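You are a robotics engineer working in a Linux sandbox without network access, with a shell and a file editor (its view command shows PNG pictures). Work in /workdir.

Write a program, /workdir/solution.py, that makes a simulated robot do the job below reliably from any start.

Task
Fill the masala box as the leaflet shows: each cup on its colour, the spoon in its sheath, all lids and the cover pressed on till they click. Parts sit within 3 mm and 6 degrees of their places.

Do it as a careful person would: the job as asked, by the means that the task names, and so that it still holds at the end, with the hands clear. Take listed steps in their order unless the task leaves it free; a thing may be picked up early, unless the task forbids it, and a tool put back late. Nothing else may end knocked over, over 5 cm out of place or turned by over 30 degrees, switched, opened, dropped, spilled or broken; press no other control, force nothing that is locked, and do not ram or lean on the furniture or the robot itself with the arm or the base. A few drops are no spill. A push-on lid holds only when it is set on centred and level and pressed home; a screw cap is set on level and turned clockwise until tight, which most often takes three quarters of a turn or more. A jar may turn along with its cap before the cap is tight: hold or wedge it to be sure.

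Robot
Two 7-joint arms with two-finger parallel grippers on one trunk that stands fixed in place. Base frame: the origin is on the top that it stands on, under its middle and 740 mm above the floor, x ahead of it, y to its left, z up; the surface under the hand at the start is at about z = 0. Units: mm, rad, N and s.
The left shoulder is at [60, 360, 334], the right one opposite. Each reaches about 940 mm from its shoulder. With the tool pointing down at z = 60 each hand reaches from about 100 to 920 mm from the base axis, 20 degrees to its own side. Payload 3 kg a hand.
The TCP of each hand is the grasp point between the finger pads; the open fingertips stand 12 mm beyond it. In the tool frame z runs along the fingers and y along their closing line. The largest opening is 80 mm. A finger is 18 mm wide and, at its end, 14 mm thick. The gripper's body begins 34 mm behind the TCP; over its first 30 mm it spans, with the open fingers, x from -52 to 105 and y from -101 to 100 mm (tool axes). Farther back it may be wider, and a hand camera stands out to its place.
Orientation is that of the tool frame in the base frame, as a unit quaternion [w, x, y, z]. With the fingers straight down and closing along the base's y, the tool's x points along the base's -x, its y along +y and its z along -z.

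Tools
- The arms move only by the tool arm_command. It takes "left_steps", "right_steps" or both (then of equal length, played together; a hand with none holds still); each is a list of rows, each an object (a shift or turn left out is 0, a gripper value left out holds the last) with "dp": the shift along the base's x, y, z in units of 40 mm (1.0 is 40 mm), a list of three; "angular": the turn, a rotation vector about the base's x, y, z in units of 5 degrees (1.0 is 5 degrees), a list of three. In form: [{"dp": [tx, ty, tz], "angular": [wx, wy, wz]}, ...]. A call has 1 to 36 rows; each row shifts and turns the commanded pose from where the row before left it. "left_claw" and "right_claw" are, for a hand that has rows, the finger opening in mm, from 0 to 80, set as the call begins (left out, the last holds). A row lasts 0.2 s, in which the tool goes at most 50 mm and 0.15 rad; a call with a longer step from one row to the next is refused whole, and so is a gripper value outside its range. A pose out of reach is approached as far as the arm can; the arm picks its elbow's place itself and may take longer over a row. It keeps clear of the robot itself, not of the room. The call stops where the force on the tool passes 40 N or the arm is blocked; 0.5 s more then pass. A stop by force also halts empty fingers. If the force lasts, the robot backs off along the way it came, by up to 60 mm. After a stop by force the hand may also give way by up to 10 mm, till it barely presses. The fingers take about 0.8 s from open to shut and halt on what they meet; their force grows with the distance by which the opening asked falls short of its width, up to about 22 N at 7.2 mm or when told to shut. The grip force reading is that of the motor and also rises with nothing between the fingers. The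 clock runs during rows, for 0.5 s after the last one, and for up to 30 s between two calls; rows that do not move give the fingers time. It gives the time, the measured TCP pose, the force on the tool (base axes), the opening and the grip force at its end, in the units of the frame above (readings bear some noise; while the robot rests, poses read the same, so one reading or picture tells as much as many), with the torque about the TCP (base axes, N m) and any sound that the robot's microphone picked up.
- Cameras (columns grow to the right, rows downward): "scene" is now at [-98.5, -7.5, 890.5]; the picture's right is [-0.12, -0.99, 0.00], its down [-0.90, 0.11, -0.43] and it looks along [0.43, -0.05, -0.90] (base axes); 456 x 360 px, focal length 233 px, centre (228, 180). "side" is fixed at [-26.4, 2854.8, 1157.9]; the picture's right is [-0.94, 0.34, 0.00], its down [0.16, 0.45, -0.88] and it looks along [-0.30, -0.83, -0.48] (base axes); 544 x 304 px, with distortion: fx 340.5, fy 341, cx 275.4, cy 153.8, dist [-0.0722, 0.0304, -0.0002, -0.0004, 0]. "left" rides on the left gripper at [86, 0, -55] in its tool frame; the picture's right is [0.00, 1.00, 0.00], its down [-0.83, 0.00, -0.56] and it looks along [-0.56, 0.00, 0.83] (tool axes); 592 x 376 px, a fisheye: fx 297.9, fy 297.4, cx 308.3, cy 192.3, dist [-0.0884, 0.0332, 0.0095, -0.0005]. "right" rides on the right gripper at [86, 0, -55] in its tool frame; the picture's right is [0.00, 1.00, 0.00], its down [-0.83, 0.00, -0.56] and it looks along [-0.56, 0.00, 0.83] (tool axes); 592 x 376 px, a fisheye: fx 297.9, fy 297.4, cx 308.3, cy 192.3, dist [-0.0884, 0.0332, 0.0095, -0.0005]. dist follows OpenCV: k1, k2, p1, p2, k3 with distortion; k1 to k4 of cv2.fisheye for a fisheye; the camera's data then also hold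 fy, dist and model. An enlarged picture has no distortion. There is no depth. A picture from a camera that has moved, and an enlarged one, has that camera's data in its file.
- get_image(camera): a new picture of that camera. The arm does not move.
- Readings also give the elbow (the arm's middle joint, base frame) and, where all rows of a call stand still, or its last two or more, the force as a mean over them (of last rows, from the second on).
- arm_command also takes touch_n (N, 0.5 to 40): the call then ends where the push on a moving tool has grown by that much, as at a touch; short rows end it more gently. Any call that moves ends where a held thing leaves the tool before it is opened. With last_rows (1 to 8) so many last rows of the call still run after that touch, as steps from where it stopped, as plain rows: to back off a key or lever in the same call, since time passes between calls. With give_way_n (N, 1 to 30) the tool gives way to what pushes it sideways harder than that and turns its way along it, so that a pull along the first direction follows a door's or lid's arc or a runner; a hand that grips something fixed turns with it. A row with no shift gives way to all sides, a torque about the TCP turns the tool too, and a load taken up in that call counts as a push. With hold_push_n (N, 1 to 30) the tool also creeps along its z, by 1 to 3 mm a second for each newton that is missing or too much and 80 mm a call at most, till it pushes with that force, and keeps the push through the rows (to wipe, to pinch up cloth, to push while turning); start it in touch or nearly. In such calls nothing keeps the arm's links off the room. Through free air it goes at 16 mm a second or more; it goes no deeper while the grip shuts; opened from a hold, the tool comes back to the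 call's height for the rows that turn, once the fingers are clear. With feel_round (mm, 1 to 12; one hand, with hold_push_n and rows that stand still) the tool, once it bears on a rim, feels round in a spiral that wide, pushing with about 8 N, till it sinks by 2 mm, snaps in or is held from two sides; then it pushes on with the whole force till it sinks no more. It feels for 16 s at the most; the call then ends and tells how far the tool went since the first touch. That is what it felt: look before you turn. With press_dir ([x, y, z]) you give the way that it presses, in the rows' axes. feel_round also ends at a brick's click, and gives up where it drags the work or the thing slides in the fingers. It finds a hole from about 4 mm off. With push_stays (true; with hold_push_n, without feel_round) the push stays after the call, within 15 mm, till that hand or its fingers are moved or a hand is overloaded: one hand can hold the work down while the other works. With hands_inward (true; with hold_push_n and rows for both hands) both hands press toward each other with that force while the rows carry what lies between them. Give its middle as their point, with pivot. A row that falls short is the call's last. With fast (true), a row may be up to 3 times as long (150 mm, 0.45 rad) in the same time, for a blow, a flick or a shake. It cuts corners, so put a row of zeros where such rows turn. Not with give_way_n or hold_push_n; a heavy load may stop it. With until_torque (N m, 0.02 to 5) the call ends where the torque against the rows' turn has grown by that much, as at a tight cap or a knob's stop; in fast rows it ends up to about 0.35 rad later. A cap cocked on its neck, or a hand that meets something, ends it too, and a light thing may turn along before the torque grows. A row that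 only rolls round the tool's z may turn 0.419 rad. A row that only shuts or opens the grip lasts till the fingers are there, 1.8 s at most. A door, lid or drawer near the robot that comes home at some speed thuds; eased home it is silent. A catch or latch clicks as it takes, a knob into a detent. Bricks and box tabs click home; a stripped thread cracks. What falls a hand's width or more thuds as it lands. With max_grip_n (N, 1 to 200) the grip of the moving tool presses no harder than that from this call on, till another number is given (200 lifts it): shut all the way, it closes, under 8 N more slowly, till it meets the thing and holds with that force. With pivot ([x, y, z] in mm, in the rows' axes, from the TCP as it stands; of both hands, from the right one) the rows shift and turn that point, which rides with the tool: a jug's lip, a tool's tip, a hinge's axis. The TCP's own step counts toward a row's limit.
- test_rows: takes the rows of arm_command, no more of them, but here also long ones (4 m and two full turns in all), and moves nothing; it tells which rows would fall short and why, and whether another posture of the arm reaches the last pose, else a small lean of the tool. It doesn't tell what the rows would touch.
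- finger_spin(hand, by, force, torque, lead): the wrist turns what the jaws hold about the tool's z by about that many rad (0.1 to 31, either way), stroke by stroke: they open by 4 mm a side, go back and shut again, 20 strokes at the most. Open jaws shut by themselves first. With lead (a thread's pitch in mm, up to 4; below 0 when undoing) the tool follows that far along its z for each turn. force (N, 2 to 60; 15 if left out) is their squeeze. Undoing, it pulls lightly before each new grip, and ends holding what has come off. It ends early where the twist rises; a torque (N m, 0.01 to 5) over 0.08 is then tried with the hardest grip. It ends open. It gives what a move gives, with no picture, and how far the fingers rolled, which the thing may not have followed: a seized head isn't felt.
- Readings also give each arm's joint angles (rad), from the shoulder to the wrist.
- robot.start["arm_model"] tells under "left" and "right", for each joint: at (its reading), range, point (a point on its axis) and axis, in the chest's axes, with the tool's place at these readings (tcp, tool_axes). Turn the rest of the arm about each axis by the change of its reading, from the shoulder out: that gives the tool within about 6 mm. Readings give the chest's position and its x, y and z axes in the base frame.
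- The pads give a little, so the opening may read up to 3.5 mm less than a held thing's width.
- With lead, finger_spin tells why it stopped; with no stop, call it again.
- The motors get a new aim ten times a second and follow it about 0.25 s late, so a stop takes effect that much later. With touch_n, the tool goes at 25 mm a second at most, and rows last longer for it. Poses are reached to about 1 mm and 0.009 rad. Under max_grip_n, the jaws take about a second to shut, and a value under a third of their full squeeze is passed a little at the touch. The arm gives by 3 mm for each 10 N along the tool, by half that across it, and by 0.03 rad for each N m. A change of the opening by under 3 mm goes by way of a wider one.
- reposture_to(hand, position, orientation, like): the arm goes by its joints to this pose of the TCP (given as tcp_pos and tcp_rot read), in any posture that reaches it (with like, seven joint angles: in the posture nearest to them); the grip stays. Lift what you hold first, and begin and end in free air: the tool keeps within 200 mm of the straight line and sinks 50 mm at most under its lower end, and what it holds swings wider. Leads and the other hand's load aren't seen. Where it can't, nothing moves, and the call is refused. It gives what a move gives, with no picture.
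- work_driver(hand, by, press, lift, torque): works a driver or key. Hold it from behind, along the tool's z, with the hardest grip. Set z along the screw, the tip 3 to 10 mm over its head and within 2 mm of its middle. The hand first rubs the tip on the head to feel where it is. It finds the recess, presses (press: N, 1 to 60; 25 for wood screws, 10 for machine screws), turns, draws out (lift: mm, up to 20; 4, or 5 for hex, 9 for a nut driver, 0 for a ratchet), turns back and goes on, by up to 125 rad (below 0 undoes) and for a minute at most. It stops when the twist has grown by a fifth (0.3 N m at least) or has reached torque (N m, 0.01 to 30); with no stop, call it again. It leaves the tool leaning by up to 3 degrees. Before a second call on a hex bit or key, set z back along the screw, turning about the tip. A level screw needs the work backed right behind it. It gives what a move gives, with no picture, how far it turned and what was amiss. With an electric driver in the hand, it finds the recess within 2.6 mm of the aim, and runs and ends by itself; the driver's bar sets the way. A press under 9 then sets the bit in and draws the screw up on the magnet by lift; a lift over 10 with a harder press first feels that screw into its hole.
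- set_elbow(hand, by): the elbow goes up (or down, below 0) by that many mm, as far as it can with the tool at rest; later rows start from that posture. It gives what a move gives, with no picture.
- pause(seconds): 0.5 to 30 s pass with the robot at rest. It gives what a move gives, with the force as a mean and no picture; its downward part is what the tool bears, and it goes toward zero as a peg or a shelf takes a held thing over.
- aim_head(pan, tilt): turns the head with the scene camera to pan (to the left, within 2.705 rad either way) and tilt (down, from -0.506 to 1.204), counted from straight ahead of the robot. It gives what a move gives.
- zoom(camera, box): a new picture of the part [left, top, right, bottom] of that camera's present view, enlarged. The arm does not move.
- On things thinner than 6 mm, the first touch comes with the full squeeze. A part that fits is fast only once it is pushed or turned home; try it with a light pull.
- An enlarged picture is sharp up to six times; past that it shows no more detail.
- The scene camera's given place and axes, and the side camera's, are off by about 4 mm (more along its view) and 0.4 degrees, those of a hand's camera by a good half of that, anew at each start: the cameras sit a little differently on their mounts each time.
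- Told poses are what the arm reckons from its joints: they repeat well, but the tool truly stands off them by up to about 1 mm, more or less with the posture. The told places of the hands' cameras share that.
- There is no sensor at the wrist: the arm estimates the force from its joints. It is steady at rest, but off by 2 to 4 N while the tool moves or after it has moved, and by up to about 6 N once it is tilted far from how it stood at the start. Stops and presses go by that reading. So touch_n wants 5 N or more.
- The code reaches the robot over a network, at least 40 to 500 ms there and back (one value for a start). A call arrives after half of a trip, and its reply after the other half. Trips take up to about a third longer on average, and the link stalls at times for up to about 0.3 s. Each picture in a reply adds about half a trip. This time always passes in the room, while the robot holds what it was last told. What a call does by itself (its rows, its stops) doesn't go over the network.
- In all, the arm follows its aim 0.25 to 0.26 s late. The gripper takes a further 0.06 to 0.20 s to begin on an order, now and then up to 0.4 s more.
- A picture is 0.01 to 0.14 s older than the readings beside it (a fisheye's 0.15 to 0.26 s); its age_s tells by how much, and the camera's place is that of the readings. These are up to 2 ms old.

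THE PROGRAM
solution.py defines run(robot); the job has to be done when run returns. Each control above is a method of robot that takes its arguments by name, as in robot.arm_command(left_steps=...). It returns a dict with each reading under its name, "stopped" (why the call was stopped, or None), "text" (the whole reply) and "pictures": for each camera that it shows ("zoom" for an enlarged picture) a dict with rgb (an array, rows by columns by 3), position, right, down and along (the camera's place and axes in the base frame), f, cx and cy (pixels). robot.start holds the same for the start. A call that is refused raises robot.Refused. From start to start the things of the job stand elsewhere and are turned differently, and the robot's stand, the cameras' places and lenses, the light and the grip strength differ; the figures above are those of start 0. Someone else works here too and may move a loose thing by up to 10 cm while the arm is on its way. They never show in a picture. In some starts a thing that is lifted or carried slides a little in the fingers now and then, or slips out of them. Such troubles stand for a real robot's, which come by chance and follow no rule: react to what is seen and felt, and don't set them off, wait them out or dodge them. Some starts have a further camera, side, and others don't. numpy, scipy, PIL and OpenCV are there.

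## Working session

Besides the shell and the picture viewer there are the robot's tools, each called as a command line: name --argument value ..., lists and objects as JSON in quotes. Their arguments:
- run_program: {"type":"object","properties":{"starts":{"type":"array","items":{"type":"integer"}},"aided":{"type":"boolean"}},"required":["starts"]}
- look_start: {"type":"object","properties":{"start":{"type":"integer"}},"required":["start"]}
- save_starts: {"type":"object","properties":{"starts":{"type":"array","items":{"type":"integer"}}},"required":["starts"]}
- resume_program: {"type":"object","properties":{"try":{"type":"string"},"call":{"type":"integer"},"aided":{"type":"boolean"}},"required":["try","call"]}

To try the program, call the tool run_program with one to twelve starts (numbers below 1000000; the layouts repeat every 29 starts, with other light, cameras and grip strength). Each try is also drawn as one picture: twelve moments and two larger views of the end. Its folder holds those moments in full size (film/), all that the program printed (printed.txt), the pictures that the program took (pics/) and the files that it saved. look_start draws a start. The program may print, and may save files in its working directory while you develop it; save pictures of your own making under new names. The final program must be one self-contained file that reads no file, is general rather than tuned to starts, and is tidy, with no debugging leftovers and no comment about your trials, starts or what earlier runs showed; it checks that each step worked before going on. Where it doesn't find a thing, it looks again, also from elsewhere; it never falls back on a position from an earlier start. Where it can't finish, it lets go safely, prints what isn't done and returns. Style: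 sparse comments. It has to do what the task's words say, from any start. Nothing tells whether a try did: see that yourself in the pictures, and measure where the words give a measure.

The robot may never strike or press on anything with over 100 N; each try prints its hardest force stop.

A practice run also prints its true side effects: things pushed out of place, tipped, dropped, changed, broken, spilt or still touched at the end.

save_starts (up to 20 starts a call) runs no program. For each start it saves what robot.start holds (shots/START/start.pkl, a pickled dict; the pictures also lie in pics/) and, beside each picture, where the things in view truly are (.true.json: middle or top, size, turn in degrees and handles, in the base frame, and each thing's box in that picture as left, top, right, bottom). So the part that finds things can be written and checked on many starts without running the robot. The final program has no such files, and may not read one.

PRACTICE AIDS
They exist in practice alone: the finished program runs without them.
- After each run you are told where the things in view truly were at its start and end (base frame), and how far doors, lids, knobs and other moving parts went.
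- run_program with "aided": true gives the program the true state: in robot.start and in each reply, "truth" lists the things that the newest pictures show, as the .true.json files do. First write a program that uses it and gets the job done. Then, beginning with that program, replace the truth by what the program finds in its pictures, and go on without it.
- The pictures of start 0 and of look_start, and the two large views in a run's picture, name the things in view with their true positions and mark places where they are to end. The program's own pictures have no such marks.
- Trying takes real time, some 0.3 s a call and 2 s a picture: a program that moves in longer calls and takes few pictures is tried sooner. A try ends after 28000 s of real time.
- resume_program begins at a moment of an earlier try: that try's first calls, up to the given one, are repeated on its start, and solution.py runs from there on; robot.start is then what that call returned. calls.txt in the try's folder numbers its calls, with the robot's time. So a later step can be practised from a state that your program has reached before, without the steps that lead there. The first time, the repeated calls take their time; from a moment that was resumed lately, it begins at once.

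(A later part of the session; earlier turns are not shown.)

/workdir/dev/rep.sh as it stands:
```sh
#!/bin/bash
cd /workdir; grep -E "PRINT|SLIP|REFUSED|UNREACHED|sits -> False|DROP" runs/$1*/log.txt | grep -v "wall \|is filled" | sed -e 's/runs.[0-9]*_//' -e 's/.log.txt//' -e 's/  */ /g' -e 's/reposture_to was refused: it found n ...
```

run_program --starts '[12,13,16,17,18,19,20,21,23,24,25,26]' --aided true

```text
start 12: the program ran to its end; ended at 635 s after 401 calls; force stops 0; side effects: none; picture: runs/017_start12/film.png
truly, at the start (base frame, mm): masala box middle [401.0, -172.0, 33.0], turned -104.0 degrees; salt cup middle [173.0, 59.0, 19.0], turned -8.0 degrees; turmeric cup middle [412.0, -8.0, 25.0], turned 83.0 degrees; pepper cup middle [526.0, 149.0, 31.0], turned -36.0 degrees; chilli cup middle [420.0, 83.0, 31.0], turned 133.0 degrees; cardamom cup middle [570.0, 237.0, 19.0], turned -75.0 degrees; coriander cup middle [429.0, 249.0, 31.0], turned -74.0 degrees; fenugreek cup middle [259.0, 341.0, 19.0], turned 146.0 degrees; cup lid middle [399.0, 345.0, 12.0], turned -89.0 degrees; cup lid middle [329.0, 177.0, 24.0], turned -90.0 degrees; cup lid middle [174.0, 245.0, 12.0], turned 98.0 degrees; cup lid middle [189.0, -25.0, 12.0], turned 152.0 degrees; cup lid middle [200.0, -135.0, 12.0], turned 172.0 degrees; cup lid middle [246.0, -362.0, 24.0], turned 179.0 degrees; window cover middle [389.0, -462.0, 30.0], turned 174.0 degrees; masala leaflet middle [642.0, -145.0, 133.0], turned -90.0 degrees
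truly, at the end (base frame, mm): masala box middle [401.0, -171.0, 33.0], turned -104.0 degrees; salt cup middle [401.0, -171.0, 23.0], turned -21.0 degrees; turmeric cup middle [386.0, -233.0, 23.0], turned 70.0 degrees; pepper cup middle [448.0, -215.0, 23.0], turned -90.0 degrees; chilli cup middle [463.0, -153.0, 23.0], turned 180.0 degrees; cardamom cup middle [416.0, -109.0, 23.0], turned -29.0 degrees; coriander cup middle [355.0, -127.0, 23.0], turned -128.0 degrees; fenugreek cup middle [339.0, -189.0, 23.0], turned -167.0 degrees; spice spoon middle [484.0, -191.0, 33.0], turned -104.0 degrees; cup lid middle [416.0, -109.0, 46.0], turned -72.0 degrees; cup lid middle [401.0, -171.0, 46.0], turned -124.0 degrees; cup lid middle [339.0, -189.0, 46.0], turned 125.0 degrees; cup lid middle [463.0, -153.0, 46.0], turned -152.0 degrees; cup lid middle [448.0, -215.0, 46.0], turned 148.0 degrees; cup lid middle [355.0, -127.0, 46.0], turned 165.0 degrees; cup lid middle [386.0, -233.0, 46.0], turned -33.0 degrees
The masala box is filled and closed.
wall 1024 cpu 81 calls 389 rss 190

start 13: the program ran to its end; ended at 604 s after 403 calls; force stops 0; side effects: none; picture: runs/017_start13/film.png
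truly, at the start (base frame, mm): masala box middle [387.0, -192.0, 33.0], turned -87.0 degrees; salt cup middle [346.0, 192.0, 31.0], turned -163.0 degrees; turmeric cup middle [169.0, 0.0, 19.0], turned 83.0 degrees; pepper cup middle [303.0, 77.0, 31.0], turned 138.0 degrees; chilli cup middle [408.0, 105.0, 31.0], turned -90.0 degrees; cardamom cup middle [483.0, 283.0, 19.0], turned 164.0 degrees; coriander cup middle [383.0, 289.0, 19.0], turned 165.0 degrees; fenugreek cup middle [200.0, -110.0, 19.0], turned -177.0 degrees; cup lid middle [229.0, 295.0, 12.0], turned -153.0 degrees; cup lid middle [402.0, -30.0, 24.0], turned 101.0 degrees; cup lid middle [181.0, 91.0, 12.0], turned -140.0 degrees; cup lid middle [532.0, 191.0, 23.0], turned 175.0 degrees; cup lid middle [224.0, -302.0, 12.0], turned 78.0 degrees; window cover middle [409.0, -571.0, 30.0], turned -90.0 degrees; masala leaflet middle [641.0, -180.0, 133.0], turned -91.0 degrees; cover board middle [364.0, -499.0, 6.0], turned -89.0 degrees
truly, at the end (base frame, mm): masala box middle [387.0, -191.0, 33.0], turned -87.0 degrees; salt cup middle [386.0, -192.0, 23.0], turned 160.0 degrees; turmeric cup middle [389.0, -255.0, 23.0], turned 76.0 degrees; pepper cup middle [444.0, -220.0, 23.0], turned 50.0 degrees; chilli cup middle [440.0, -157.0, 23.0], turned -178.0 degrees; cardamom cup middle [384.0, -128.0, 23.0], turned 127.0 degrees; coriander cup middle [330.0, -162.0, 23.0], turned -122.0 degrees; fenugreek cup middle [333.0, -225.0, 23.0], turned -175.0 degrees; spice spoon middle [471.0, -188.0, 33.0], turned -87.0 degrees; cup lid middle [389.0, -255.0, 46.0], turned -111.0 degrees; cup lid middle [386.0, -192.0, 46.0], turned 64.0 degrees; cup lid middle [444.0, -220.0, 46.0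], turned 153.0 degrees; cup lid middle [440.0, -157.0, 46.0], turned 138.0 degrees; cup lid middle [330.0, -162.0, 46.0], turned -33.0 degrees; cup lid middle [384.0, -128.0, 46.0], turned -70.0 degrees; cup lid middle [333.0, -225.0, 46.0], turned -57.0 degrees
The masala box is filled and closed.
wall 1026 cpu 68 calls 399 rss 188

start 16: the program ran to its end; ended at 572 s after 369 calls; force stops 0; side effects: none; picture: runs/017_start16/film.png
truly, at the start (base frame, mm): masala box middle [389.0, -159.0, 33.0], turned 178.0 degrees; salt cup middle [487.0, 5.0, 31.0], turned -90.0 degrees; turmeric cup middle [208.0, -82.0, 19.0], turned 130.0 degrees; pepper cup middle [414.0, 109.0, 31.0], turned 74.0 degrees; chilli cup middle [324.0, -5.0, 31.0], turned -166.0 degrees; cardamom cup middle [487.0, 205.0, 31.0], turned -90.0 degrees; coriander cup middle [325.0, 221.0, 31.0], turned -178.0 degrees; fenugreek cup middle [583.0, 141.0, 19.0], turned 65.0 degrees; cup lid middle [487.0, 291.0, 12.0], turned -49.0 degrees; cup lid middle [323.0, 119.0, 24.0], turned 118.0 degrees; cup lid middle [207.0, 243.0, 19.0], turned -46.0 degrees; cup lid middle [224.0, 59.0, 24.0], turned -2.0 degrees; cup lid middle [196.0, -219.0, 12.0], turned -31.0 degrees; cup lid middle [344.0, -315.0, 20.0], turned 91.0 degrees; cup lid middle [299.0, -653.0, 12.0], turned 144.0 degrees; window cover middle [408.0, -475.0, 30.0], turned -90.0 degrees
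truly, at the end (base frame, mm): masala box middle [389.0, -160.0, 33.0], turned 175.0 degrees; salt cup middle [388.0, -160.0, 23.0], turned -89.0 degrees; turmeric cup middle [325.0, -155.0, 23.0], turned -165.0 degrees; pepper cup middle [351.0, -212.0, 23.0], turned 159.0 degrees; chilli cup middle [415.0, -218.0, 23.0], turned 160.0 degrees; cardamom cup middle [453.0, -165.0, 23.0], turned -75.0 degrees; coriander cup middle [426.0, -107.0, 23.0], turned -143.0 degrees; fenugreek cup middle [362.0, -101.0, 23.0], turned 40.0 degrees; spice spoon middle [381.0, -245.0, 33.0], turned 175.0 degrees; cup lid middle [388.0, -160.0, 46.0], turned -50.0 degrees; cup lid middle [351.0, -212.0, 46.0], turned -147.0 degrees; cup lid middle [426.0, -107.0, 46.0], turned -1.0 degrees; cup lid middle [453.0, -165.0, 46.0], turned -55.0 degrees; cup lid middle [415.0, -218.0, 46.0], turned -86.0 degrees; cup lid middle [325.0, -155.0, 46.0], turned -144.0 degrees; cup lid middle [362.0, -101.0, 46.0], turned 149.0 degrees
The masala box is filled and closed.
wall 962 cpu 61 calls 369 rss 189

start 17: the program ran to its end; ended at 639 s after 422 calls; force stops 0; side effects: none; picture: runs/017_start17/film.png
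truly, at the start (base frame, mm): masala box middle [366.0, -117.0, 33.0], turned 2.0 degrees; salt cup middle [563.0, 196.0, 19.0], turned 55.0 degrees; turmeric cup middle [363.0, 331.0, 19.0], turned 169.0 degrees; pepper cup middle [517.0, 341.0, 19.0], turned -52.0 degrees; chilli cup middle [176.0, 205.0, 19.0], turned -98.0 degrees; cardamom cup middle [468.0, 145.0, 31.0], turned 47.0 degrees; coriander cup middle [265.0, 334.0, 19.0], turned 24.0 degrees; fenugreek cup middle [308.0, 68.0, 31.0], turned -36.0 degrees; spice spoon middle [252.0, 45.0, 41.0], turned -90.0 degrees; cup lid middle [192.0, 73.0, 18.0], turned -103.0 degrees; cup lid middle [375.0, 225.0, 24.0], turned 173.0 degrees; cup lid middle [398.0, 49.0, 24.0], turned 104.0 degrees; cup lid middle [195.0, -30.0, 12.0], turned -133.0 degrees; cup lid middle [230.0, -419.0, 24.0], turned -27.0 degrees; cup lid middle [271.0, -604.0, 20.0], turned 36.0 degrees; window cover middle [412.0, -407.0, 30.0], turned 0.0 degrees
truly, at the end (base frame, mm): masala box middle [366.0, -117.0, 33.0], turned 2.0 degrees; salt cup middle [365.0, -118.0, 23.0], turned 47.0 degrees; turmeric cup middle [430.0, -115.0, 23.0], turned -158.0 degrees; pepper cup middle [395.0, -61.0, 23.0], turned -71.0 degrees; chilli cup middle [331.0, -64.0, 23.0], turned -145.0 degrees; cardamom cup middle [302.0, -120.0, 23.0], turned 0.0 degrees; coriander cup middle [336.0, -175.0, 23.0], turned 67.0 degrees; fenugreek cup middle [401.0, -171.0, 23.0], turned -152.0 degrees; spice spoon middle [362.0, -33.0, 33.0], turned 3.0 degrees; cup lid middle [430.0, -115.0, 46.0], turned -131.0 degrees; cup lid middle [331.0, -64.0, 46.0], turned 56.0 degrees; cup lid middle [395.0, -61.0, 46.0], turned 116.0 degrees; cup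 lid middle [365.0, -118.0, 46.0], turned -131.0 degrees; cup lid middle [336.0, -175.0, 46.0], turned 36.0 degrees; cup lid middle [401.0, -171.0, 46.0], turned -125.0 degrees; cup lid middle [302.0, -120.0, 46.0], turned 40.0 degrees
The masala box is filled and closed.
wall 1026 cpu 73 calls 417 rss 190

start 18: the program ran to its end; ended at 597 s after 402 calls; force stops 0; side effects: none; picture: runs/017_start18/film.png
truly, at the start (base frame, mm): masala box middle [372.0, -245.0, 33.0], turned -90.0 degrees; salt cup middle [323.0, -101.0, 27.0], turned 30.0 degrees; turmeric cup middle [337.0, 50.0, 31.0], turned 138.0 degrees; pepper cup middle [219.0, 19.0, 31.0], turned 14.0 degrees; chilli cup middle [316.0, 157.0, 31.0], turned -168.0 degrees; cardamom cup middle [554.0, 142.0, 19.0], turned -135.0 degrees; coriander cup middle [232.0, 110.0, 31.0], turned -170.0 degrees; fenugreek cup middle [492.0, 51.0, 31.0], turned 83.0 degrees; spice spoon middle [252.0, -55.0, 41.0], turned -90.0 degrees; cup lid middle [526.0, 236.0, 12.0], turned 173.0 degrees; cup lid middle [435.0, 249.0, 12.0], turned 171.0 degrees; cup lid middle [175.0, 203.0, 12.0], turned -111.0 degrees; cup lid middle [170.0, -146.0, 12.0], turned -125.0 degrees; cup lid middle [195.0, -294.0, 12.0], turned 31.0 degrees; cup lid middle [363.0, -414.0, 24.0], turned -55.0 degrees; window cover middle [480.0, -610.0, 29.0], turned -160.0 degrees
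truly, at the end (base frame, mm): masala box middle [372.0, -245.0, 33.0], turned -90.0 degrees; salt cup middle [373.0, -245.0, 23.0], turned 33.0 degrees; turmeric cup middle [372.0, -309.0, 23.0], turned -102.0 degrees; pepper cup middle [428.0, -277.0, 23.0], turned -136.0 degrees; chilli cup middle [427.0, -212.0, 23.0], turned 162.0 degrees; cardamom cup middle [372.0, -181.0, 23.0], turned -25.0 degrees; coriander cup middle [317.0, -213.0, 23.0], turned -150.0 degrees; fenugreek cup middle [317.0, -277.0, 23.0], turned 63.0 degrees; spice spoon middle [457.0, -244.0, 33.0], turned -93.0 degrees; cup lid middle [427.0, -212.0, 46.0], turned 164.0 degrees; cup lid middle [373.0, -245.0, 46.0], turned -49.0 degrees; cup lid middle [372.0, -309.0, 46.0], turned -2.0 degrees; cup lid middle [428.0, -277.0, 46.0], turned 56.0 degrees; cup lid middle [317.0, -213.0, 46.0], turned 14.0 degrees; cup lid middle [317.0, -277.0, 46.0], turned -29.0 degrees; cup lid middle [372.0, -181.0, 46.0], turned 96.0 degrees
The masala box is filled and closed.
wall 985 cpu 70 calls 402 rss 190

start 19: the program ran to its end; ended at 547 s after 383 calls; force stops 0; side effects: none; picture: runs/017_start19/film.png
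truly, at the start (base frame, mm): masala box middle [379.0, -142.0, 33.0], turned -91.0 degrees; salt cup middle [489.0, 227.0, 31.0], turned 37.0 degrees; turmeric cup middle [159.0, 182.0, 19.0], turned -46.0 degrees; pepper cup middle [390.0, 13.0, 31.0], turned 69.0 degrees; chilli cup middle [545.0, 144.0, 26.0], turned 175.0 degrees; cardamom cup middle [585.0, 272.0, 19.0], turned -140.0 degrees; coriander cup middle [302.0, 317.0, 19.0], turned 53.0 degrees; fenugreek cup middle [210.0, -94.0, 19.0], turned 151.0 degrees; cup lid middle [331.0, 234.0, 24.0], turned -91.0 degrees; cup lid middle [331.0, 156.0, 24.0], turned -91.0 degrees; cup lid middle [440.0, 340.0, 12.0], turned -15.0 degrees; cup lid middle [160.0, 35.0, 12.0], turned 5.0 degrees; cup lid middle [288.0, -633.0, 12.0], turned -3.0 degrees; cup lid middle [229.0, -324.0, 24.0], turned -49.0 degrees; window cover middle [420.0, -438.0, 30.0], turned -90.0 degrees; masala leaflet middle [649.0, -129.0, 133.0], turned -90.0 degrees
truly, at the end (base frame, mm): masala box middle [380.0, -141.0, 33.0], turned -90.0 degrees; salt cup middle [379.0, -141.0, 23.0], turned -14.0 degrees; turmeric cup middle [380.0, -205.0, 23.0], turned 44.0 degrees; pepper cup middle [435.0, -174.0, 23.0], turned -2.0 degrees; chilli cup middle [435.0, -110.0, 23.0], turned -105.0 degrees; cardamom cup middle [381.0, -77.0, 23.0], turned 20.0 degrees; coriander cup middle [324.0, -108.0, 23.0], turned 13.0 degrees; fenugreek cup middle [325.0, -172.0, 23.0], turned -160.0 degrees; spice spoon middle [465.0, -141.0, 33.0], turned -94.0 degrees; cup lid middle [381.0, -77.0, 46.0], turned 19.0 degrees; cup lid middle [435.0, -110.0, 46.0], turned -101.0 degrees; cup lid middle [379.0, -141.0, 46.0], turned -126.0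 degrees; cup lid middle [325.0, -172.0, 46.0], turned 64.0 degrees; cup lid middle [435.0, -174.0, 46.0], turned 16.0 degrees; cup lid middle [324.0, -108.0, 46.0], turned -159.0 degrees; cup lid middle [380.0, -205.0, 46.0], turned 128.0 degrees
The masala box is filled and closed.
wall 938 cpu 67 calls 383 rss 190

start 20: the program ran to its end; ended at 1004 s after 652 calls; force stops 0; side effects: none; picture: runs/017_start20/film.png
truly, at the start (base frame, mm): masala box middle [294.0, -45.0, 33.0], turned 42.0 degrees; salt cup middle [494.0, 169.0, 31.0], turned -173.0 degrees; turmeric cup middle [408.0, 155.0, 31.0], turned -90.0 degrees; pepper cup middle [534.0, 434.0, 19.0], turned -50.0 degrees; chilli cup middle [238.0, 226.0, 31.0], turned -45.0 degrees; cardamom cup middle [238.0, 434.0, 19.0], turned 176.0 degrees; coriander cup middle [365.0, 333.0, 31.0], turned -69.0 degrees; fenugreek cup middle [324.0, 170.0, 31.0], turned -105.0 degrees; spice spoon middle [252.0, 145.0, 41.0], turned -90.0 degrees; cup lid middle [375.0, 443.0, 12.0], turned -38.0 degrees; cup lid middle [412.0, 246.0, 24.0], turned 175.0 degrees; cup lid middle [203.0, 326.0, 20.0], turned -87.0 degrees; cup lid middle [494.0, 273.0, 24.0], turned 0.0 degrees; cup lid middle [174.0, -249.0, 12.0], turned 7.0 degrees; cup lid middle [265.0, -385.0, 24.0], turned 104.0 degrees; cup lid middle [300.0, -522.0, 12.0], turned 74.0 degrees
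truly, at the end (base frame, mm): masala box middle [294.0, -47.0, 33.0], turned 38.0 degrees; salt cup middle [294.0, -47.0, 23.0], turned -177.0 degrees; turmeric cup middle [345.0, -8.0, 23.0], turned 158.0 degrees; pepper cup middle [286.0, 16.0, 23.0], turned -142.0 degrees; chilli cup middle [235.0, -23.0, 23.0], turned -77.0 degrees; cardamom cup middle [244.0, -86.0, 23.0], turned -116.0 degrees; coriander cup middle [304.0, -110.0, 23.0], turned 39.0 degrees; fenugreek cup middle [354.0, -70.0, 23.0], turned -116.0 degrees; spice spoon middle [242.0, 20.0, 33.0], turned 42.0 degrees; cup lid middle [286.0, 16.0, 46.0], turned -128.0 degrees; cup lid middle [235.0, -23.0, 46.0], turned 54.0 degrees; cup lid middle [304.0, -110.0, 46.0], turned 3.0 degrees; cup lid middle [294.0, -47.0, 46.0], turned -6.0 degrees; cup lid middle [354.0, -70.0, 46.0], turned -3.0 degrees; cup lid middle [345.0, -8.0, 46.0], turned -42.0 degrees; cup lid middle [244.0, -86.0, 46.0], turned 152.0 degrees
The masala box is filled and closed.
wall 1647 cpu 164 calls 652 rss 191

start 21: the program ran to its end; ended at 689 s after 428 calls; force stops 0; side effects: none; picture: runs/017_start21/film.png
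truly, at the start (base frame, mm): masala box middle [400.0, -158.0, 33.0], turned -87.0 degrees; salt cup middle [406.0, 190.0, 31.0], turned -13.0 degrees; turmeric cup middle [580.0, 214.0, 19.0], turned 179.0 degrees; pepper cup middle [170.0, 230.0, 19.0], turned -51.0 degrees; chilli cup middle [229.0, 149.0, 31.0], turned -95.0 degrees; cardamom cup middle [566.0, 293.0, 19.0], turned 5.0 degrees; coriander cup middle [225.0, 337.0, 19.0], turned 33.0 degrees; fenugreek cup middle [460.0, 97.0, 31.0], turned 80.0 degrees; cup lid middle [261.0, 233.0, 24.0], turned -123.0 degrees; cup lid middle [440.0, 336.0, 12.0], turned 100.0 degrees; cup lid middle [570.0, 117.0, 12.0], turned 87.0 degrees; cup lid middle [401.0, 18.0, 24.0], turned 77.0 degrees; cup lid middle [213.0, -40.0, 12.0], turned 171.0 degrees; cup lid middle [182.0, -419.0, 12.0], turned 162.0 degrees; cup lid middle [207.0, -308.0, 19.0], turned -162.0 degrees; window cover middle [424.0, -494.0, 30.0], turned -76.0 degrees
truly, at the end (base frame, mm): masala box middle [400.0, -158.0, 33.0], turned -87.0 degrees; salt cup middle [400.0, -157.0, 23.0], turned -41.0 degrees; turmeric cup middle [403.0, -222.0, 23.0], turned -29.0 degrees; pepper cup middle [456.0, -187.0, 23.0], turned -47.0 degrees; chilli cup middle [453.0, -124.0, 23.0], turned -92.0 degrees; cardamom cup middle [398.0, -94.0, 23.0], turned -144.0 degrees; coriander cup middle [344.0, -128.0, 23.0], turned 65.0 degrees; fenugreek cup middle [346.0, -192.0, 23.0], turned 132.0 degrees; spice spoon middle [485.0, -154.0, 33.0], turned -88.0 degrees; cup lid middle [403.0, -222.0, 46.0], turned -31.0 degrees; cup lid middle [453.0, -124.0, 46.0], turned 167.0 degrees; cup lid middle [398.0, -94.0, 46.0], turned -92.0 degrees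; cup lid middle [400.0, -157.0, 46.0], turned 46.0 degrees; cup lid middle [456.0, -187.0, 46.0], turned 104.0 degrees; cup lid middle [344.0, -128.0, 46.0], turned -165.0 degrees; cup lid middle [346.0, -192.0, 46.0], turned -169.0 degrees
The masala box is filled and closed.
wall 1096 cpu 71 calls 428 rss 188

start 23: the program ran to its end; ended at 616 s after 387 calls; force stops 0; side effects: none; picture: runs/017_start23/film.png
truly, at the start (base frame, mm): masala box middle [390.0, -72.0, 33.0], turned -88.0 degrees; salt cup middle [501.0, 418.0, 25.0], turned -54.0 degrees; turmeric cup middle [383.0, 175.0, 31.0], turned 42.0 degrees; pepper cup middle [497.0, 121.0, 31.0], turned 83.0 degrees; chilli cup middle [239.0, 440.0, 19.0], turned 90.0 degrees; cardamom cup middle [571.0, 325.0, 19.0], turned 1.0 degrees; coriander cup middle [373.0, 451.0, 19.0], turned -135.0 degrees; fenugreek cup middle [169.0, 257.0, 19.0], turned 169.0 degrees; spice spoon middle [252.0, 145.0, 41.0], turned -90.0 degrees; cup lid middle [415.0, 310.0, 24.0], turned 178.0 degrees; cup lid middle [329.0, 277.0, 24.0], turned -90.0 degrees; cup lid middle [265.0, 361.0, 24.0], turned 81.0 degrees; cup lid middle [252.0, 265.0, 24.0], turned -90.0 degrees; cup lid middle [185.0, -233.0, 18.0], turned -77.0 degrees; cup lid middle [207.0, -58.0, 12.0], turned 128.0 degrees; cup lid middle [266.0, -403.0, 24.0], turned 26.0 degrees
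truly, at the end (base frame, mm): masala box middle [390.0, -74.0, 33.0], turned -93.0 degrees; salt cup middle [389.0, -73.0, 23.0], turned 172.0 degrees; turmeric cup middle [387.0, -138.0, 23.0], turned 140.0 degrees; pepper cup middle [444.0, -107.0, 23.0], turned 62.0 degrees; chilli cup middle [447.0, -45.0, 23.0], turned -23.0 degrees; cardamom cup middle [393.0, -10.0, 23.0], turned -92.0 degrees; coriander cup middle [336.0, -39.0, 23.0], turned 142.0 degrees; fenugreek cup middle [332.0, -103.0, 23.0], turned 147.0 degrees; spice spoon middle [474.0, -77.0, 33.0], turned -93.0 degrees; cup lid middle [447.0, -45.0, 46.0], turned 95.0 degrees; cup lid middle [393.0, -10.0, 46.0], turned -173.0 degrees; cup lid middle [332.0, -103.0, 46.0], turned 69.0 degrees; cup lid middle [387.0, -138.0, 46.0], turned 2.0 degrees; cup lid middle [336.0, -39.0, 46.0], turned -139.0 degrees; cup lid middle [389.0, -73.0, 46.0], turned 86.0 degrees; cup lid middle [444.0, -107.0, 46.0], turned -16.0 degrees
The masala box is filled and closed.
wall 1034 cpu 63 calls 387 rss 188

start 24: the program ran to its end; ended at 617 s after 396 calls; force stops 0; side effects: none; picture: runs/017_start24/film.png
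truly, at the start (base frame, mm): masala box middle [419.0, -226.0, 33.0], turned 81.0 degrees; salt cup middle [465.0, 45.0, 31.0], turned 117.0 degrees; turmeric cup middle [288.0, -3.0, 31.0], turned -7.0 degrees; pepper cup middle [580.0, 64.0, 19.0], turned -22.0 degrees; chilli cup middle [385.0, 246.0, 19.0], turned 139.0 degrees; cardamom cup middle [264.0, 214.0, 26.0], turned 148.0 degrees; coriander cup middle [490.0, 224.0, 25.0], turned -79.0 degrees; fenugreek cup middle [199.0, 50.0, 25.0], turned 123.0 degrees; spice spoon middle [252.0, -55.0, 41.0], turned -90.0 degrees; cup lid middle [583.0, 149.0, 12.0], turned 22.0 degrees; cup lid middle [329.0, 77.0, 24.0], turned -90.0 degrees; cup lid middle [165.0, -121.0, 12.0], turned 81.0 degrees; cup lid middle [192.0, -231.0, 12.0], turned -7.0 degrees; cup lid middle [479.0, -391.0, 21.0], turned 105.0 degrees; cup lid middle [250.0, -339.0, 12.0], turned 35.0 degrees; cup lid middle [232.0, -699.0, 19.0], turned 144.0 degrees
truly, at the end (base frame, mm): masala box middle [419.0, -225.0, 33.0], turned 81.0 degrees; salt cup middle [418.0, -225.0, 23.0], turned 58.0 degrees; turmeric cup middle [428.0, -163.0, 23.0], turned 14.0 degrees; pepper cup middle [368.0, -186.0, 23.0], turned -30.0 degrees; chilli cup middle [360.0, -248.0, 23.0], turned 100.0 degrees; cardamom cup middle [410.0, -288.0, 23.0], turned -63.0 degrees; coriander cup middle [469.0, -265.0, 23.0], turned -68.0 degrees; fenugreek cup middle [478.0, -203.0, 23.0], turned -164.0 degrees; spice spoon middle [335.0, -213.0, 33.0], turned 80.0 degrees; cup lid middle [418.0, -225.0, 46.0], turned -36.0 degrees; cup lid middle [360.0, -248.0, 46.0], turned -128.0 degrees; cup lid middle [368.0, -186.0, 46.0], turned 92.0 degrees;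 cup lid middle [428.0, -163.0, 46.0], turned 165.0 degrees; cup lid middle [469.0, -265.0, 46.0], turned 106.0 degrees; cup lid middle [478.0, -203.0, 46.0], turned 46.0 degrees; cup lid middle [410.0, -288.0, 46.0], turned -145.0 degrees
The masala box is filled and closed.
wall 1018 cpu 65 calls 393 rss 191

start 25: the program ran to its end; ended at 581 s after 410 calls; force stops 0; side effects: none; picture: runs/017_start25/film.png
truly, at the start (base frame, mm): masala box middle [394.0, -231.0, 33.0], turned -97.0 degrees; salt cup middle [459.0, 50.0, 31.0], turned -158.0 degrees; turmeric cup middle [163.0, 8.0, 19.0], turned 69.0 degrees; pepper cup middle [419.0, -43.0, 31.0], turned 1.0 degrees; chilli cup middle [526.0, 180.0, 31.0], turned 122.0 degrees; cardamom cup middle [572.0, 25.0, 19.0], turned 112.0 degrees; coriander cup middle [325.0, -43.0, 31.0], turned -140.0 degrees; fenugreek cup middle [284.0, 74.0, 31.0], turned 9.0 degrees; cup lid middle [429.0, 247.0, 12.0], turned 159.0 degrees; cup lid middle [332.0, 233.0, 12.0], turned -76.0 degrees; cup lid middle [184.0, 179.0, 12.0], turned 92.0 degrees; cup lid middle [215.0, -134.0, 12.0], turned -39.0 degrees; cup lid middle [179.0, -292.0, 12.0], turned -158.0 degrees; cup lid middle [252.0, -402.0, 24.0], turned -47.0 degrees; cup lid middle [169.0, -652.0, 12.0], turned 50.0 degrees; window cover middle [427.0, -621.0, 30.0], turned -7.0 degrees
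truly, at the end (base frame, mm): masala box middle [395.0, -231.0, 33.0], turned -97.0 degrees; salt cup middle [394.0, -232.0, 23.0], turned -146.0 degrees; turmeric cup middle [387.0, -296.0, 23.0], turned 102.0 degrees; pepper cup middle [446.0, -271.0, 23.0], turned 153.0 degrees; chilli cup middle [454.0, -206.0, 23.0], turned 136.0 degrees; cardamom cup middle [403.0, -168.0, 23.0], turned -156.0 degrees; coriander cup middle [344.0, -192.0, 23.0], turned -138.0 degrees; fenugreek cup middle [335.0, -257.0, 23.0], turned -38.0 degrees; spice spoon middle [479.0, -243.0, 33.0], turned -98.0 degrees; cup lid middle [454.0, -206.0, 46.0], turned 172.0 degrees; cup lid middle [403.0, -168.0, 46.0], turned -34.0 degrees; cup lid middle [387.0, -296.0, 46.0], turned 164.0 degrees; cup lid middle [394.0, -232.0, 46.0], turned -7.0 degrees; cup lid middle [344.0, -192.0, 46.0], turned 135.0 degrees; cup lid middle [446.0, -271.0, 46.0], turned 75.0 degrees; cup lid middle [335.0, -257.0, 46.0], turned 153.0 degrees
The masala box is filled and closed.
wall 995 cpu 67 calls 410 rss 190

start 26: the program ran to its end; ended at 1349 s after 779 calls; force stops 0; side effects: none; picture: runs/017_start26/film.png
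truly, at the start (base frame, mm): masala box middle [403.0, -164.0, 33.0], turned -96.0 degrees; salt cup middle [487.0, 21.0, 31.0], turned 142.0 degrees; turmeric cup middle [571.0, 169.0, 19.0], turned -178.0 degrees; pepper cup middle [418.0, 181.0, 31.0], turned 129.0 degrees; chilli cup middle [161.0, 227.0, 19.0], turned 7.0 degrees; cardamom cup middle [419.0, 340.0, 19.0], turned 57.0 degrees; coriander cup middle [333.0, 243.0, 31.0], turned -105.0 degrees; fenugreek cup middle [166.0, 154.0, 19.0], turned 169.0 degrees; spice spoon middle [252.0, 45.0, 41.0], turned -90.0 degrees; cup lid middle [267.0, 354.0, 12.0], turned -42.0 degrees; cup lid middle [216.0, -55.0, 12.0], turned 20.0 degrees; cup lid middle [571.0, 292.0, 12.0], turned 21.0 degrees; cup lid middle [176.0, 35.0, 12.0], turned -174.0 degrees; cup lid middle [207.0, -343.0, 21.0], turned -94.0 degrees; window cover middle [418.0, -445.0, 30.0], turned -90.0 degrees; masala leaflet middle [642.0, -145.0, 133.0], turned -90.0 degrees
truly, at the end (base frame, mm): masala box middle [403.0, -164.0, 33.0], turned -95.0 degrees; salt cup middle [402.0, -164.0, 23.0], turned 137.0 degrees; turmeric cup middle [397.0, -228.0, 23.0], turned 127.0 degrees; pepper cup middle [455.0, -201.0, 23.0], turned -86.0 degrees; chilli cup middle [461.0, -137.0, 23.0], turned 42.0 degrees; cardamom cup middle [409.0, -100.0, 23.0], turned -69.0 degrees; coriander cup middle [333.0, 243.0, 31.0], turned -105.0 degrees; fenugreek cup middle [344.0, -192.0, 23.0], turned -163.0 degrees; spice spoon middle [487.0, -173.0, 33.0], turned -95.0 degrees; cup lid middle [461.0, -137.0, 46.0], turned 4.0 degrees; cup lid middle [455.0, -201.0, 46.0], turned -145.0 degrees; cup lid middle [402.0, -164.0, 46.0], turned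 6.0 degrees; cup lid middle [409.0, -100.0, 46.0], turned 100.0 degrees; cup lid middle [344.0, -192.0, 46.0], turned -150.0 degrees; cup lid middle [147.0, -430.0, 12.0], turned -112.0 degrees; cup lid middle [397.0, -228.0, 46.0], turned 42.0 degrees
Not done: coriander cup capped and seated; cover pressed on
wall 2031 cpu 250 calls 767 rss 187
```

```bash
cd /workdir; dev/rep.sh 017; grep -v "^        <" runs/017_start26/log.txt | sed -n '/fill (coriander)/,$p' | head -24 | cut -c1-170; grep "^        <" runs/017_start26/log.txt | grep lid | head -8
```

```text
start12:[258 402] REFUSED left noway [0.08, 0.15, 0.46, 1.77, -0.39, 1.39, -1.26] [0.77, 1.04, 0.83, 1.28, -0.78, 1.14, -2.0] [593.7 133.3 377.6] [ 24
start12:[259 404] REFUSED left noway [0.45, 0.59, 0.61, 1.53, -0.56, 1.26, -1.64] [0.77, 1.04, 0.83, 1.28, -0.78, 1.14, -2.0] [ 494.3 -159.9 256.2] [ 
start12:[260 405] REFUSED left noway [0.61, 0.81, 0.72, 1.41, -0.67, 1.19, -1.82] [0.77, 1.04, 0.83, 1.28, -0.78, 1.14, -2.0] [ 381.6 -276.8 193.6] [ 
start12:[260 405] REFUSED left noway [0.61, 0.81, 0.72, 1.41, -0.67, 1.19, -1.82] [0.77, 1.04, 0.83, 1.28, -0.78, 1.14, -1.48] [ 381.6 -276.8 193.6] [
start12:[261 408] REFUSED left noway [0.7, 0.92, 0.75, 1.35, -0.7, 1.16, -1.66] [0.77, 1.04, 0.83, 1.28, -0.78, 1.14, -1.48] [ 316.4 -322.4 162.8] [ 2
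start12:[261 408] REFUSED left noway [0.7, 0.92, 0.75, 1.35, -0.7, 1.16, -1.66] [0.74, 0.98, 0.79, 1.32, -0.74, 1.15, -1.57] [ 316.4 -322.4 162.8] [ 2
start12:[261 408] REFUSED left noway [0.7, 0.92, 0.75, 1.35, -0.7, 1.16, -1.66] [0.77, 1.04, 0.83, 1.28, -0.78, 1.14, -0.95] [ 316.4 -322.4 162.8] [ 2
start12:[261 408] REFUSED left noway [0.7, 0.92, 0.75, 1.35, -0.7, 1.16, -1.66] [0.74, 0.98, 0.79, 1.32, -0.74, 1.15, -1.3] [ 316.4 -322.4 162.8] [ 28
start12:[262 410] REFUSED left noway [0.75, 0.93, 0.73, 1.33, -0.69, 1.15, -1.5] [0.74, 0.98, 0.79, 1.32, -0.74, 1.15, -1.3] [ 300.4 -332.6 154.7] [ 2
start12:[263 413] REFUSED left noway [0.71, 1.08, 0.78, 1.18, -0.75, 1.16, -0.47] [0.77, 1.04, 0.83, 1.28, -0.78, 1.14, 0.97] [ 343.3 -341.8 126. ] [ 
start12:[264 415] REFUSED left noway [0.76, 1.04, 0.76, 1.24, -0.72, 1.13, 0.24] [0.77, 1.04, 0.83, 1.28, -0.78, 1.14, 0.97] [ 295.4 -352.2 128.1] [ 2
start12:[264 415] REFUSED left noway [0.76, 1.04, 0.76, 1.24, -0.72, 1.13, 0.24] [0.77, 1.04, 0.8, 1.26, -0.75, 1.14, 0.6] [ 295.4 -352.2 128.1] [ 270
start12:[264 415] PRINT turmeric cup capped and seated: no clear way for the left arm
start13:[299 452] REFUSED right noway [0.97, 1.05, -1.62, 2.78, 1.06, 1.2, -1.14] [2.43, -1.16, -1.47, 2.71, -1.12, 1.44, 0.7] [ 234.3 -603.3 130.7] [
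start13:[299 452] REFUSED right noway [0.97, 1.05, -1.62, 2.78, 1.06, 1.2, -1.14] [1.7, -0.05, -1.55, 2.75, -0.03, 1.32, -0.22] [ 234.3 -603.3 130.7] 
start13:[300 454] REFUSED right noway [1.33, 0.48, -1.58, 2.77, 0.5, 1.26, -0.67] [1.7, -0.05, -1.55, 2.75, -0.03, 1.32, -0.22] [ 264.4 -436.1 117.6] 
start13:[300 454] REFUSED right noway [1.33, 0.48, -1.58, 2.77, 0.5, 1.26, -0.67] [1.73, -0.2, -1.57, 2.62, -0.17, 0.78, 0.47] [ 264.4 -436.1 117.6] [
start17:[295 436] REFUSED left noway [0.17, 0.18, 0.33, 1.62, -0.13, 1.35, 0.68] [1.0, 1.1, 0.51, 0.99, -0.22, 1.07, 1.87] [616.8 93.6 418.4] [ 249.6 
start17:[296 438] REFUSED left noway [0.59, 0.65, 0.42, 1.3, -0.18, 1.22, 1.27] [1.0, 1.1, 0.51, 0.99, -0.22, 1.07, 1.87] [ 512.8 -214.8 292.7] [ 249.
start17:[297 439] REFUSED left noway [0.83, 0.87, 0.42, 1.14, -0.16, 1.14, 1.55] [1.0, 1.1, 0.51, 0.99, -0.22, 1.07, 1.87] [ 394.2 -334.8 215.1] [ 249
start17:[297 439] PRINT fenugreek cup capped and seated: noway
start17:[333 503] REFUSED right noway [-1.86, 0.09, -0.04, 2.76, -2.7, -0.5, -2.67] [-0.48, 0.06, 0.05, 2.71, -1.35, -0.16, -2.91] [ 69.6 -563.2 118.4
start17:[335 507] REFUSED right noway [-0.49, 0.06, 0.06, 2.7, -1.41, -0.16, -2.85] [0.91, 0.02, 0.14, 2.67, -0.0, 0.18, -3.15] [ 481.2 -423.3 149.9] 
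start20:[391 598] UNREACHED right way [197.6 327.7 33.8] lean 23 yaw 163 [0.48, 0.97, 0.93, 1.73, -0.53, 0.69, -1.31]
start20:[393 600] UNREACHED right way [197.6 327.7 33.8] lean 23 yaw 163 [0.48, 0.96, 0.93, 1.72, -0.52, 0.71, -1.31]
start20:[396 604] UNREACHED right way [197.6 327.7 33.8] lean 27 yaw 146 [0.66, 0.72, 0.68, 1.96, -0.22, 0.28, -1.17]
start20:[399 608] UNREACHED right way [197.6 327.7 33.8] lean 21 yaw 171 [0.39, 1.28, 1.23, 1.54, -0.9, 1.08, -1.29]
start20:[402 612] UNREACHED right way [197.6 327.7 33.8] lean 30 yaw 138 [0.6, 0.75, 0.7, 2.01, -0.62, 0.15, -0.68]
start20:[405 616] UNREACHED right way [197.6 327.7 33.8] lean 24 yaw 154 [0.25, 1.3, 1.25, 1.78, -1.16, 0.82, -0.83]
start20:[405 616] PRINT coriander cup capped and seated: no clear way for the right arm
start20:[416 647] UNREACHED right way [197.9 327.7 32.6] lean 43 yaw -7 [0.87, 0.9, 0.38, 1.43, 0.5, 1.08, 1.0]
start20:[419 651] UNREACHED right way [197.9 327.7 32.6] lean 44 yaw -14 [0.5, 0.98, 0.82, 1.66, 0.16, 0.75, 1.24]
start20:[421 653] UNREACHED right way [197.9 327.7 32.6] lean 43 yaw -0 [0.62, 1.23, 0.9, 1.18, -0.16, 1.28, 1.25]
start20:[423 655] UNREACHED right way [197.9 327.7 32.6] lean 46 yaw -21 [0.63, 0.8, 0.65, 1.82, 0.65, 0.57, 0.99]
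start20:[423 655] PRINT coriander cup capped and seated: the right arm cannot get there
start20:[475 733] UNREACHED left way [197.8 325.9 31.8] lean 43 yaw -6 [-1.55, 0.85, 1.51, 2.83, -0.77, 1.4, 0.77]
start20:[477 735] UNREACHED left way [197.8 325.9 31.8] lean 42 yaw 0 [-1.73, 1.27, 1.44, 2.81, -0.96, 1.65, 0.99]
start20:[479 737] UNREACHED left way [197.8 325.9 31.8] lean 46 yaw -20 [-1.23, 0.42, 1.57, 2.84, -0.56, 1.25, 0.52]
start20:[481 739] UNREACHED left way [197.8 325.9 31.8] lean 48 yaw -27 [-1.11, 0.97, 1.45, 2.78, -0.93, 1.65, 0.85]
start20:[484 748] UNREACHED left way [197.8 325.9 31.8] lean 44 yaw -13 [1.72, -1.19, -1.69, 2.78, -0.97, 1.71, 0.96]
start20:[486 750] UNREACHED left way [197.8 325.9 31.8] lean 43 yaw 7 [1.26, -1.32, -1.72, 2.82, -0.96, 1.63, 1.0]
start20:[486 750] PRINT coriander cup capped and seated: the left arm cannot get there
start20:[534 822] UNREACHED right way [197.8 326.1 32.1] lean 44 yaw -13 [0.28, 1.26, 1.12, 1.67, -0.4, 0.78, 1.56]
start20:[534 822] PRINT coriander cup capped and seated: no clear way for the right arm
start24:[275 422] REFUSED left noway [0.73, -0.02, 0.04, 2.64, -0.01, 0.52, 0.07] [0.94, 0.55, 0.36, 1.92, 0.09, 0.79, 1.19] [369. 64.8 152.2] [ 209.4
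start24:[276 424] REFUSED left noway [0.87, 0.26, 0.16, 2.28, 0.06, 0.65, 0.62] [0.94, 0.55, 0.36, 1.92, 0.09, 0.79, 1.19] [321.9 -93.6 137. ] [ 209.4
start24:[277 425] REFUSED left noway [0.92, 0.4, 0.24, 2.1, 0.08, 0.72, 0.9] [0.94, 0.55, 0.36, 1.92, 0.09, 0.79, 1.19] [ 271.8 -167.4 127. ] [ 209.4 
start26:[315 522] PRINT fenugreek cup capped and seated: the right arm cannot get there
start26:[323 546] REFUSED left noway [0.18, 0.03, 0.24, 1.88, 0.05, 1.25, -1.16] [1.0, 0.8, 0.36, 1.51, 0.1, 0.86, -1.79] [575. 124.1 389.7] [ 213.2 -
start26:[324 549] REFUSED left noway [0.56, 0.42, 0.34, 1.7, 0.06, 1.06, -1.47] [1.0, 0.8, 0.36, 1.51, 0.1, 0.86, -1.79] [ 472.7 -153.7 267.8] [ 213.2
start26:[325 551] REFUSED left noway [0.76, 0.61, 0.37, 1.6, 0.07, 0.96, -1.62] [1.0, 0.8, 0.36, 1.51, 0.1, 0.86, -1.79] [ 358.7 -264.8 198.2] [ 213.2
start26:[325 551] REFUSED left noway [0.76, 0.61, 0.37, 1.6, 0.07, 0.96, -1.62] [0.66, 1.14, 0.97, 1.31, -0.6, 1.15, -1.58] [ 358.7 -264.8 198.2] [ 21
start26:[326 553] REFUSED left noway [0.7, 0.88, 0.68, 1.46, -0.27, 1.06, -1.6] [0.66, 1.14, 0.97, 1.31, -0.6, 1.15, -1.58] [ 266.3 -309.3 138.9] [ 21
start26:[327 555] REFUSED left noway [0.68, 1.01, 0.82, 1.39, -0.43, 1.1, -1.6] [0.66, 1.14, 0.97, 1.31, -0.6, 1.15, -1.58] [ 234. -328.3 126.3] [ 213
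start26:[329 558] UNREACHED left way [ 199.6 -347.2 32. ] lean 21 yaw -163 [0.58, 0.96, 0.87, 1.64, -0.5, 0.73, -1.31]
start26:[329 558] PRINT fenugreek cup capped and seated: noway
start26:[380 657] UNREACHED left way [ 202.5 -345.3 32.2] lean 41 yaw 7 [0.99, 0.91, 0.25, 1.35, 0.56, 1.11, 0.99]
start26:[380 657] PRINT fenugreek cup capped and seated: the left arm cannot get there
start26:[430 744] REFUSED left noway [0.13, 0.15, 0.37, 1.69, -0.12, 1.45, -1.21] [0.95, 1.04, 0.56, 1.12, -0.21, 1.27, -1.9] [582.2 111. 400.1] [ 215
start26:[431 746] REFUSED left noway [0.53, 0.59, 0.48, 1.4, -0.18, 1.36, -1.55] [0.95, 1.04, 0.56, 1.12, -0.21, 1.27, -1.9] [ 473.9 -172.6 276.1] [ 2
start26:[432 749] REFUSED left noway [0.74, 0.82, 0.52, 1.26, -0.2, 1.32, -1.73] [0.95, 1.04, 0.56, 1.12, -0.21, 1.27, -1.9] [ 358.9 -281.8 203.4] [ 2
start26:[435 758] UNREACHED left way [ 202.2 -345.4 33.4] lean 18 yaw -180 [0.53, 1.43, 1.36, 1.27, -1.05, 1.36, -1.42]
start26:[437 761] UNREACHED left way [ 202.2 -345.4 33.4] lean 23 yaw -155 [0.3, 1.32, 1.27, 1.7, -1.2, 0.87, -0.82]
start26:[437 761] PRINT fenugreek cup capped and seated: no clear way for the left arm
start26:[490 858] REFUSED left noway [0.15, -0.02, 0.24, 2.02, 0.27, 1.07, -1.23] [0.92, 0.7, 0.4, 1.78, 0.52, 0.52, -1.91] [566.1 111.3 370.1] [ 220.
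start26:[491 860] REFUSED left noway [0.52, 0.34, 0.34, 1.9, 0.38, 0.8, -1.56] [0.92, 0.7, 0.4, 1.78, 0.52, 0.52, -1.91] [ 461.8 -150.7 251.4] [ 220.5
start26:[492 862] REFUSED left noway [0.74, 0.52, 0.34, 1.84, 0.47, 0.67, -1.75] [0.92, 0.7, 0.4, 1.78, 0.52, 0.52, -1.91] [ 354.5 -252.6 186.9] [ 220
start26:[546 970] PRINT coriander cup capped and seated: the lid is out of reach
start26:[549 976] PRINT coriander cup capped and seated: the lid is out of reach
start26:[592 1047] PRINT coriander cup capped and seated: the lid is out of reach
start26:[636 1118] PRINT coriander cup capped and seated: the lid is out of reach
start26:[681 1191] PRINT coriander cup capped and seated: the lid is out of reach
start26:[723 1265] PRINT coriander cup capped and seated: the lid is out of reach
start26:[766 1341] PRINT coriander cup capped and seated: the lid is out of reach
start26:[767 1349] PRINT Not done: coriander cup capped and seated; cover pressed on
[542 961] fill (coriander)
[546 970]   inspect -> None left <cup coriander [333.3 243.8  12.2] t0.0 s0.76> err [ 0.3  0.8 -0.3] tilt 0
[546 970]   choose -> (None, None, None) 
[546 970]   shift ((<lid [ 147.4 -430.3   -0.5] t0.0 s0.60>))
[546 970]     choose -> (None, None, None) 
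[546 970]     choose -> (None, None, None) 
[546 970] PRINT coriander cup capped and seated: the lid is out of reach
[546 970] clear_hands ()
[546 970] fill (coriander)
[549 976]   inspect -> None left <cup coriander [333.3 243.8  12.2] t0.0 s0.76> err [ 0.3  0.8 -0.3] tilt 0
[549 976]   choose -> (None, None, None) 
[549 976]   shift ((<lid [ 147.4 -430.3   -0.5] t0.0 s0.60>))
[549 976]     choose -> (None, None, None) 
[549 976]     choose -> (None, None, None) 
[549 976] PRINT coriander cup capped and seated: the lid is out of reach
[549 976] clear_hands ()
[549 976] survey ()
[588 1038] survey -> None 
[588 1038] fill (coriander)
[592 1047]   inspect -> None left <cup coriander [333.1 244.2  12.3] t0.0 s0.76> err [ 0.1  1.2 -0.2] tilt 0
[592 1047]   choose -> (None, None, None) 
[592 1047]   shift ((<lid [ 147.1 -430.6   -0.5] t0.0 s0.64>))
[592 1047]     choose -> (None, None, None) 
[592 1047]     choose -> (None, None, None) 
        <lid [571.6 293.1  -0.4] t0.0 s0.75>
        <lid [176.   35.8  -0.3] t0.0 s0.68>
        <lid [ 208.7 -347.2    6.1] t19.3 s0.74>
        <lid [216.3 -54.8  -0.5] t0.0 s0.71>
        <lid [ 204.1 -611.3    1.3] t12.1 s0.74>
        <lid [267.  355.2  -0.3] t0.0 s0.57>
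        <lid [ 159.8 -486.8   -0.5] t0.0 s0.58>
        <lid [ 211.3 -345.2    7.5] t19.6 s0.73>
```

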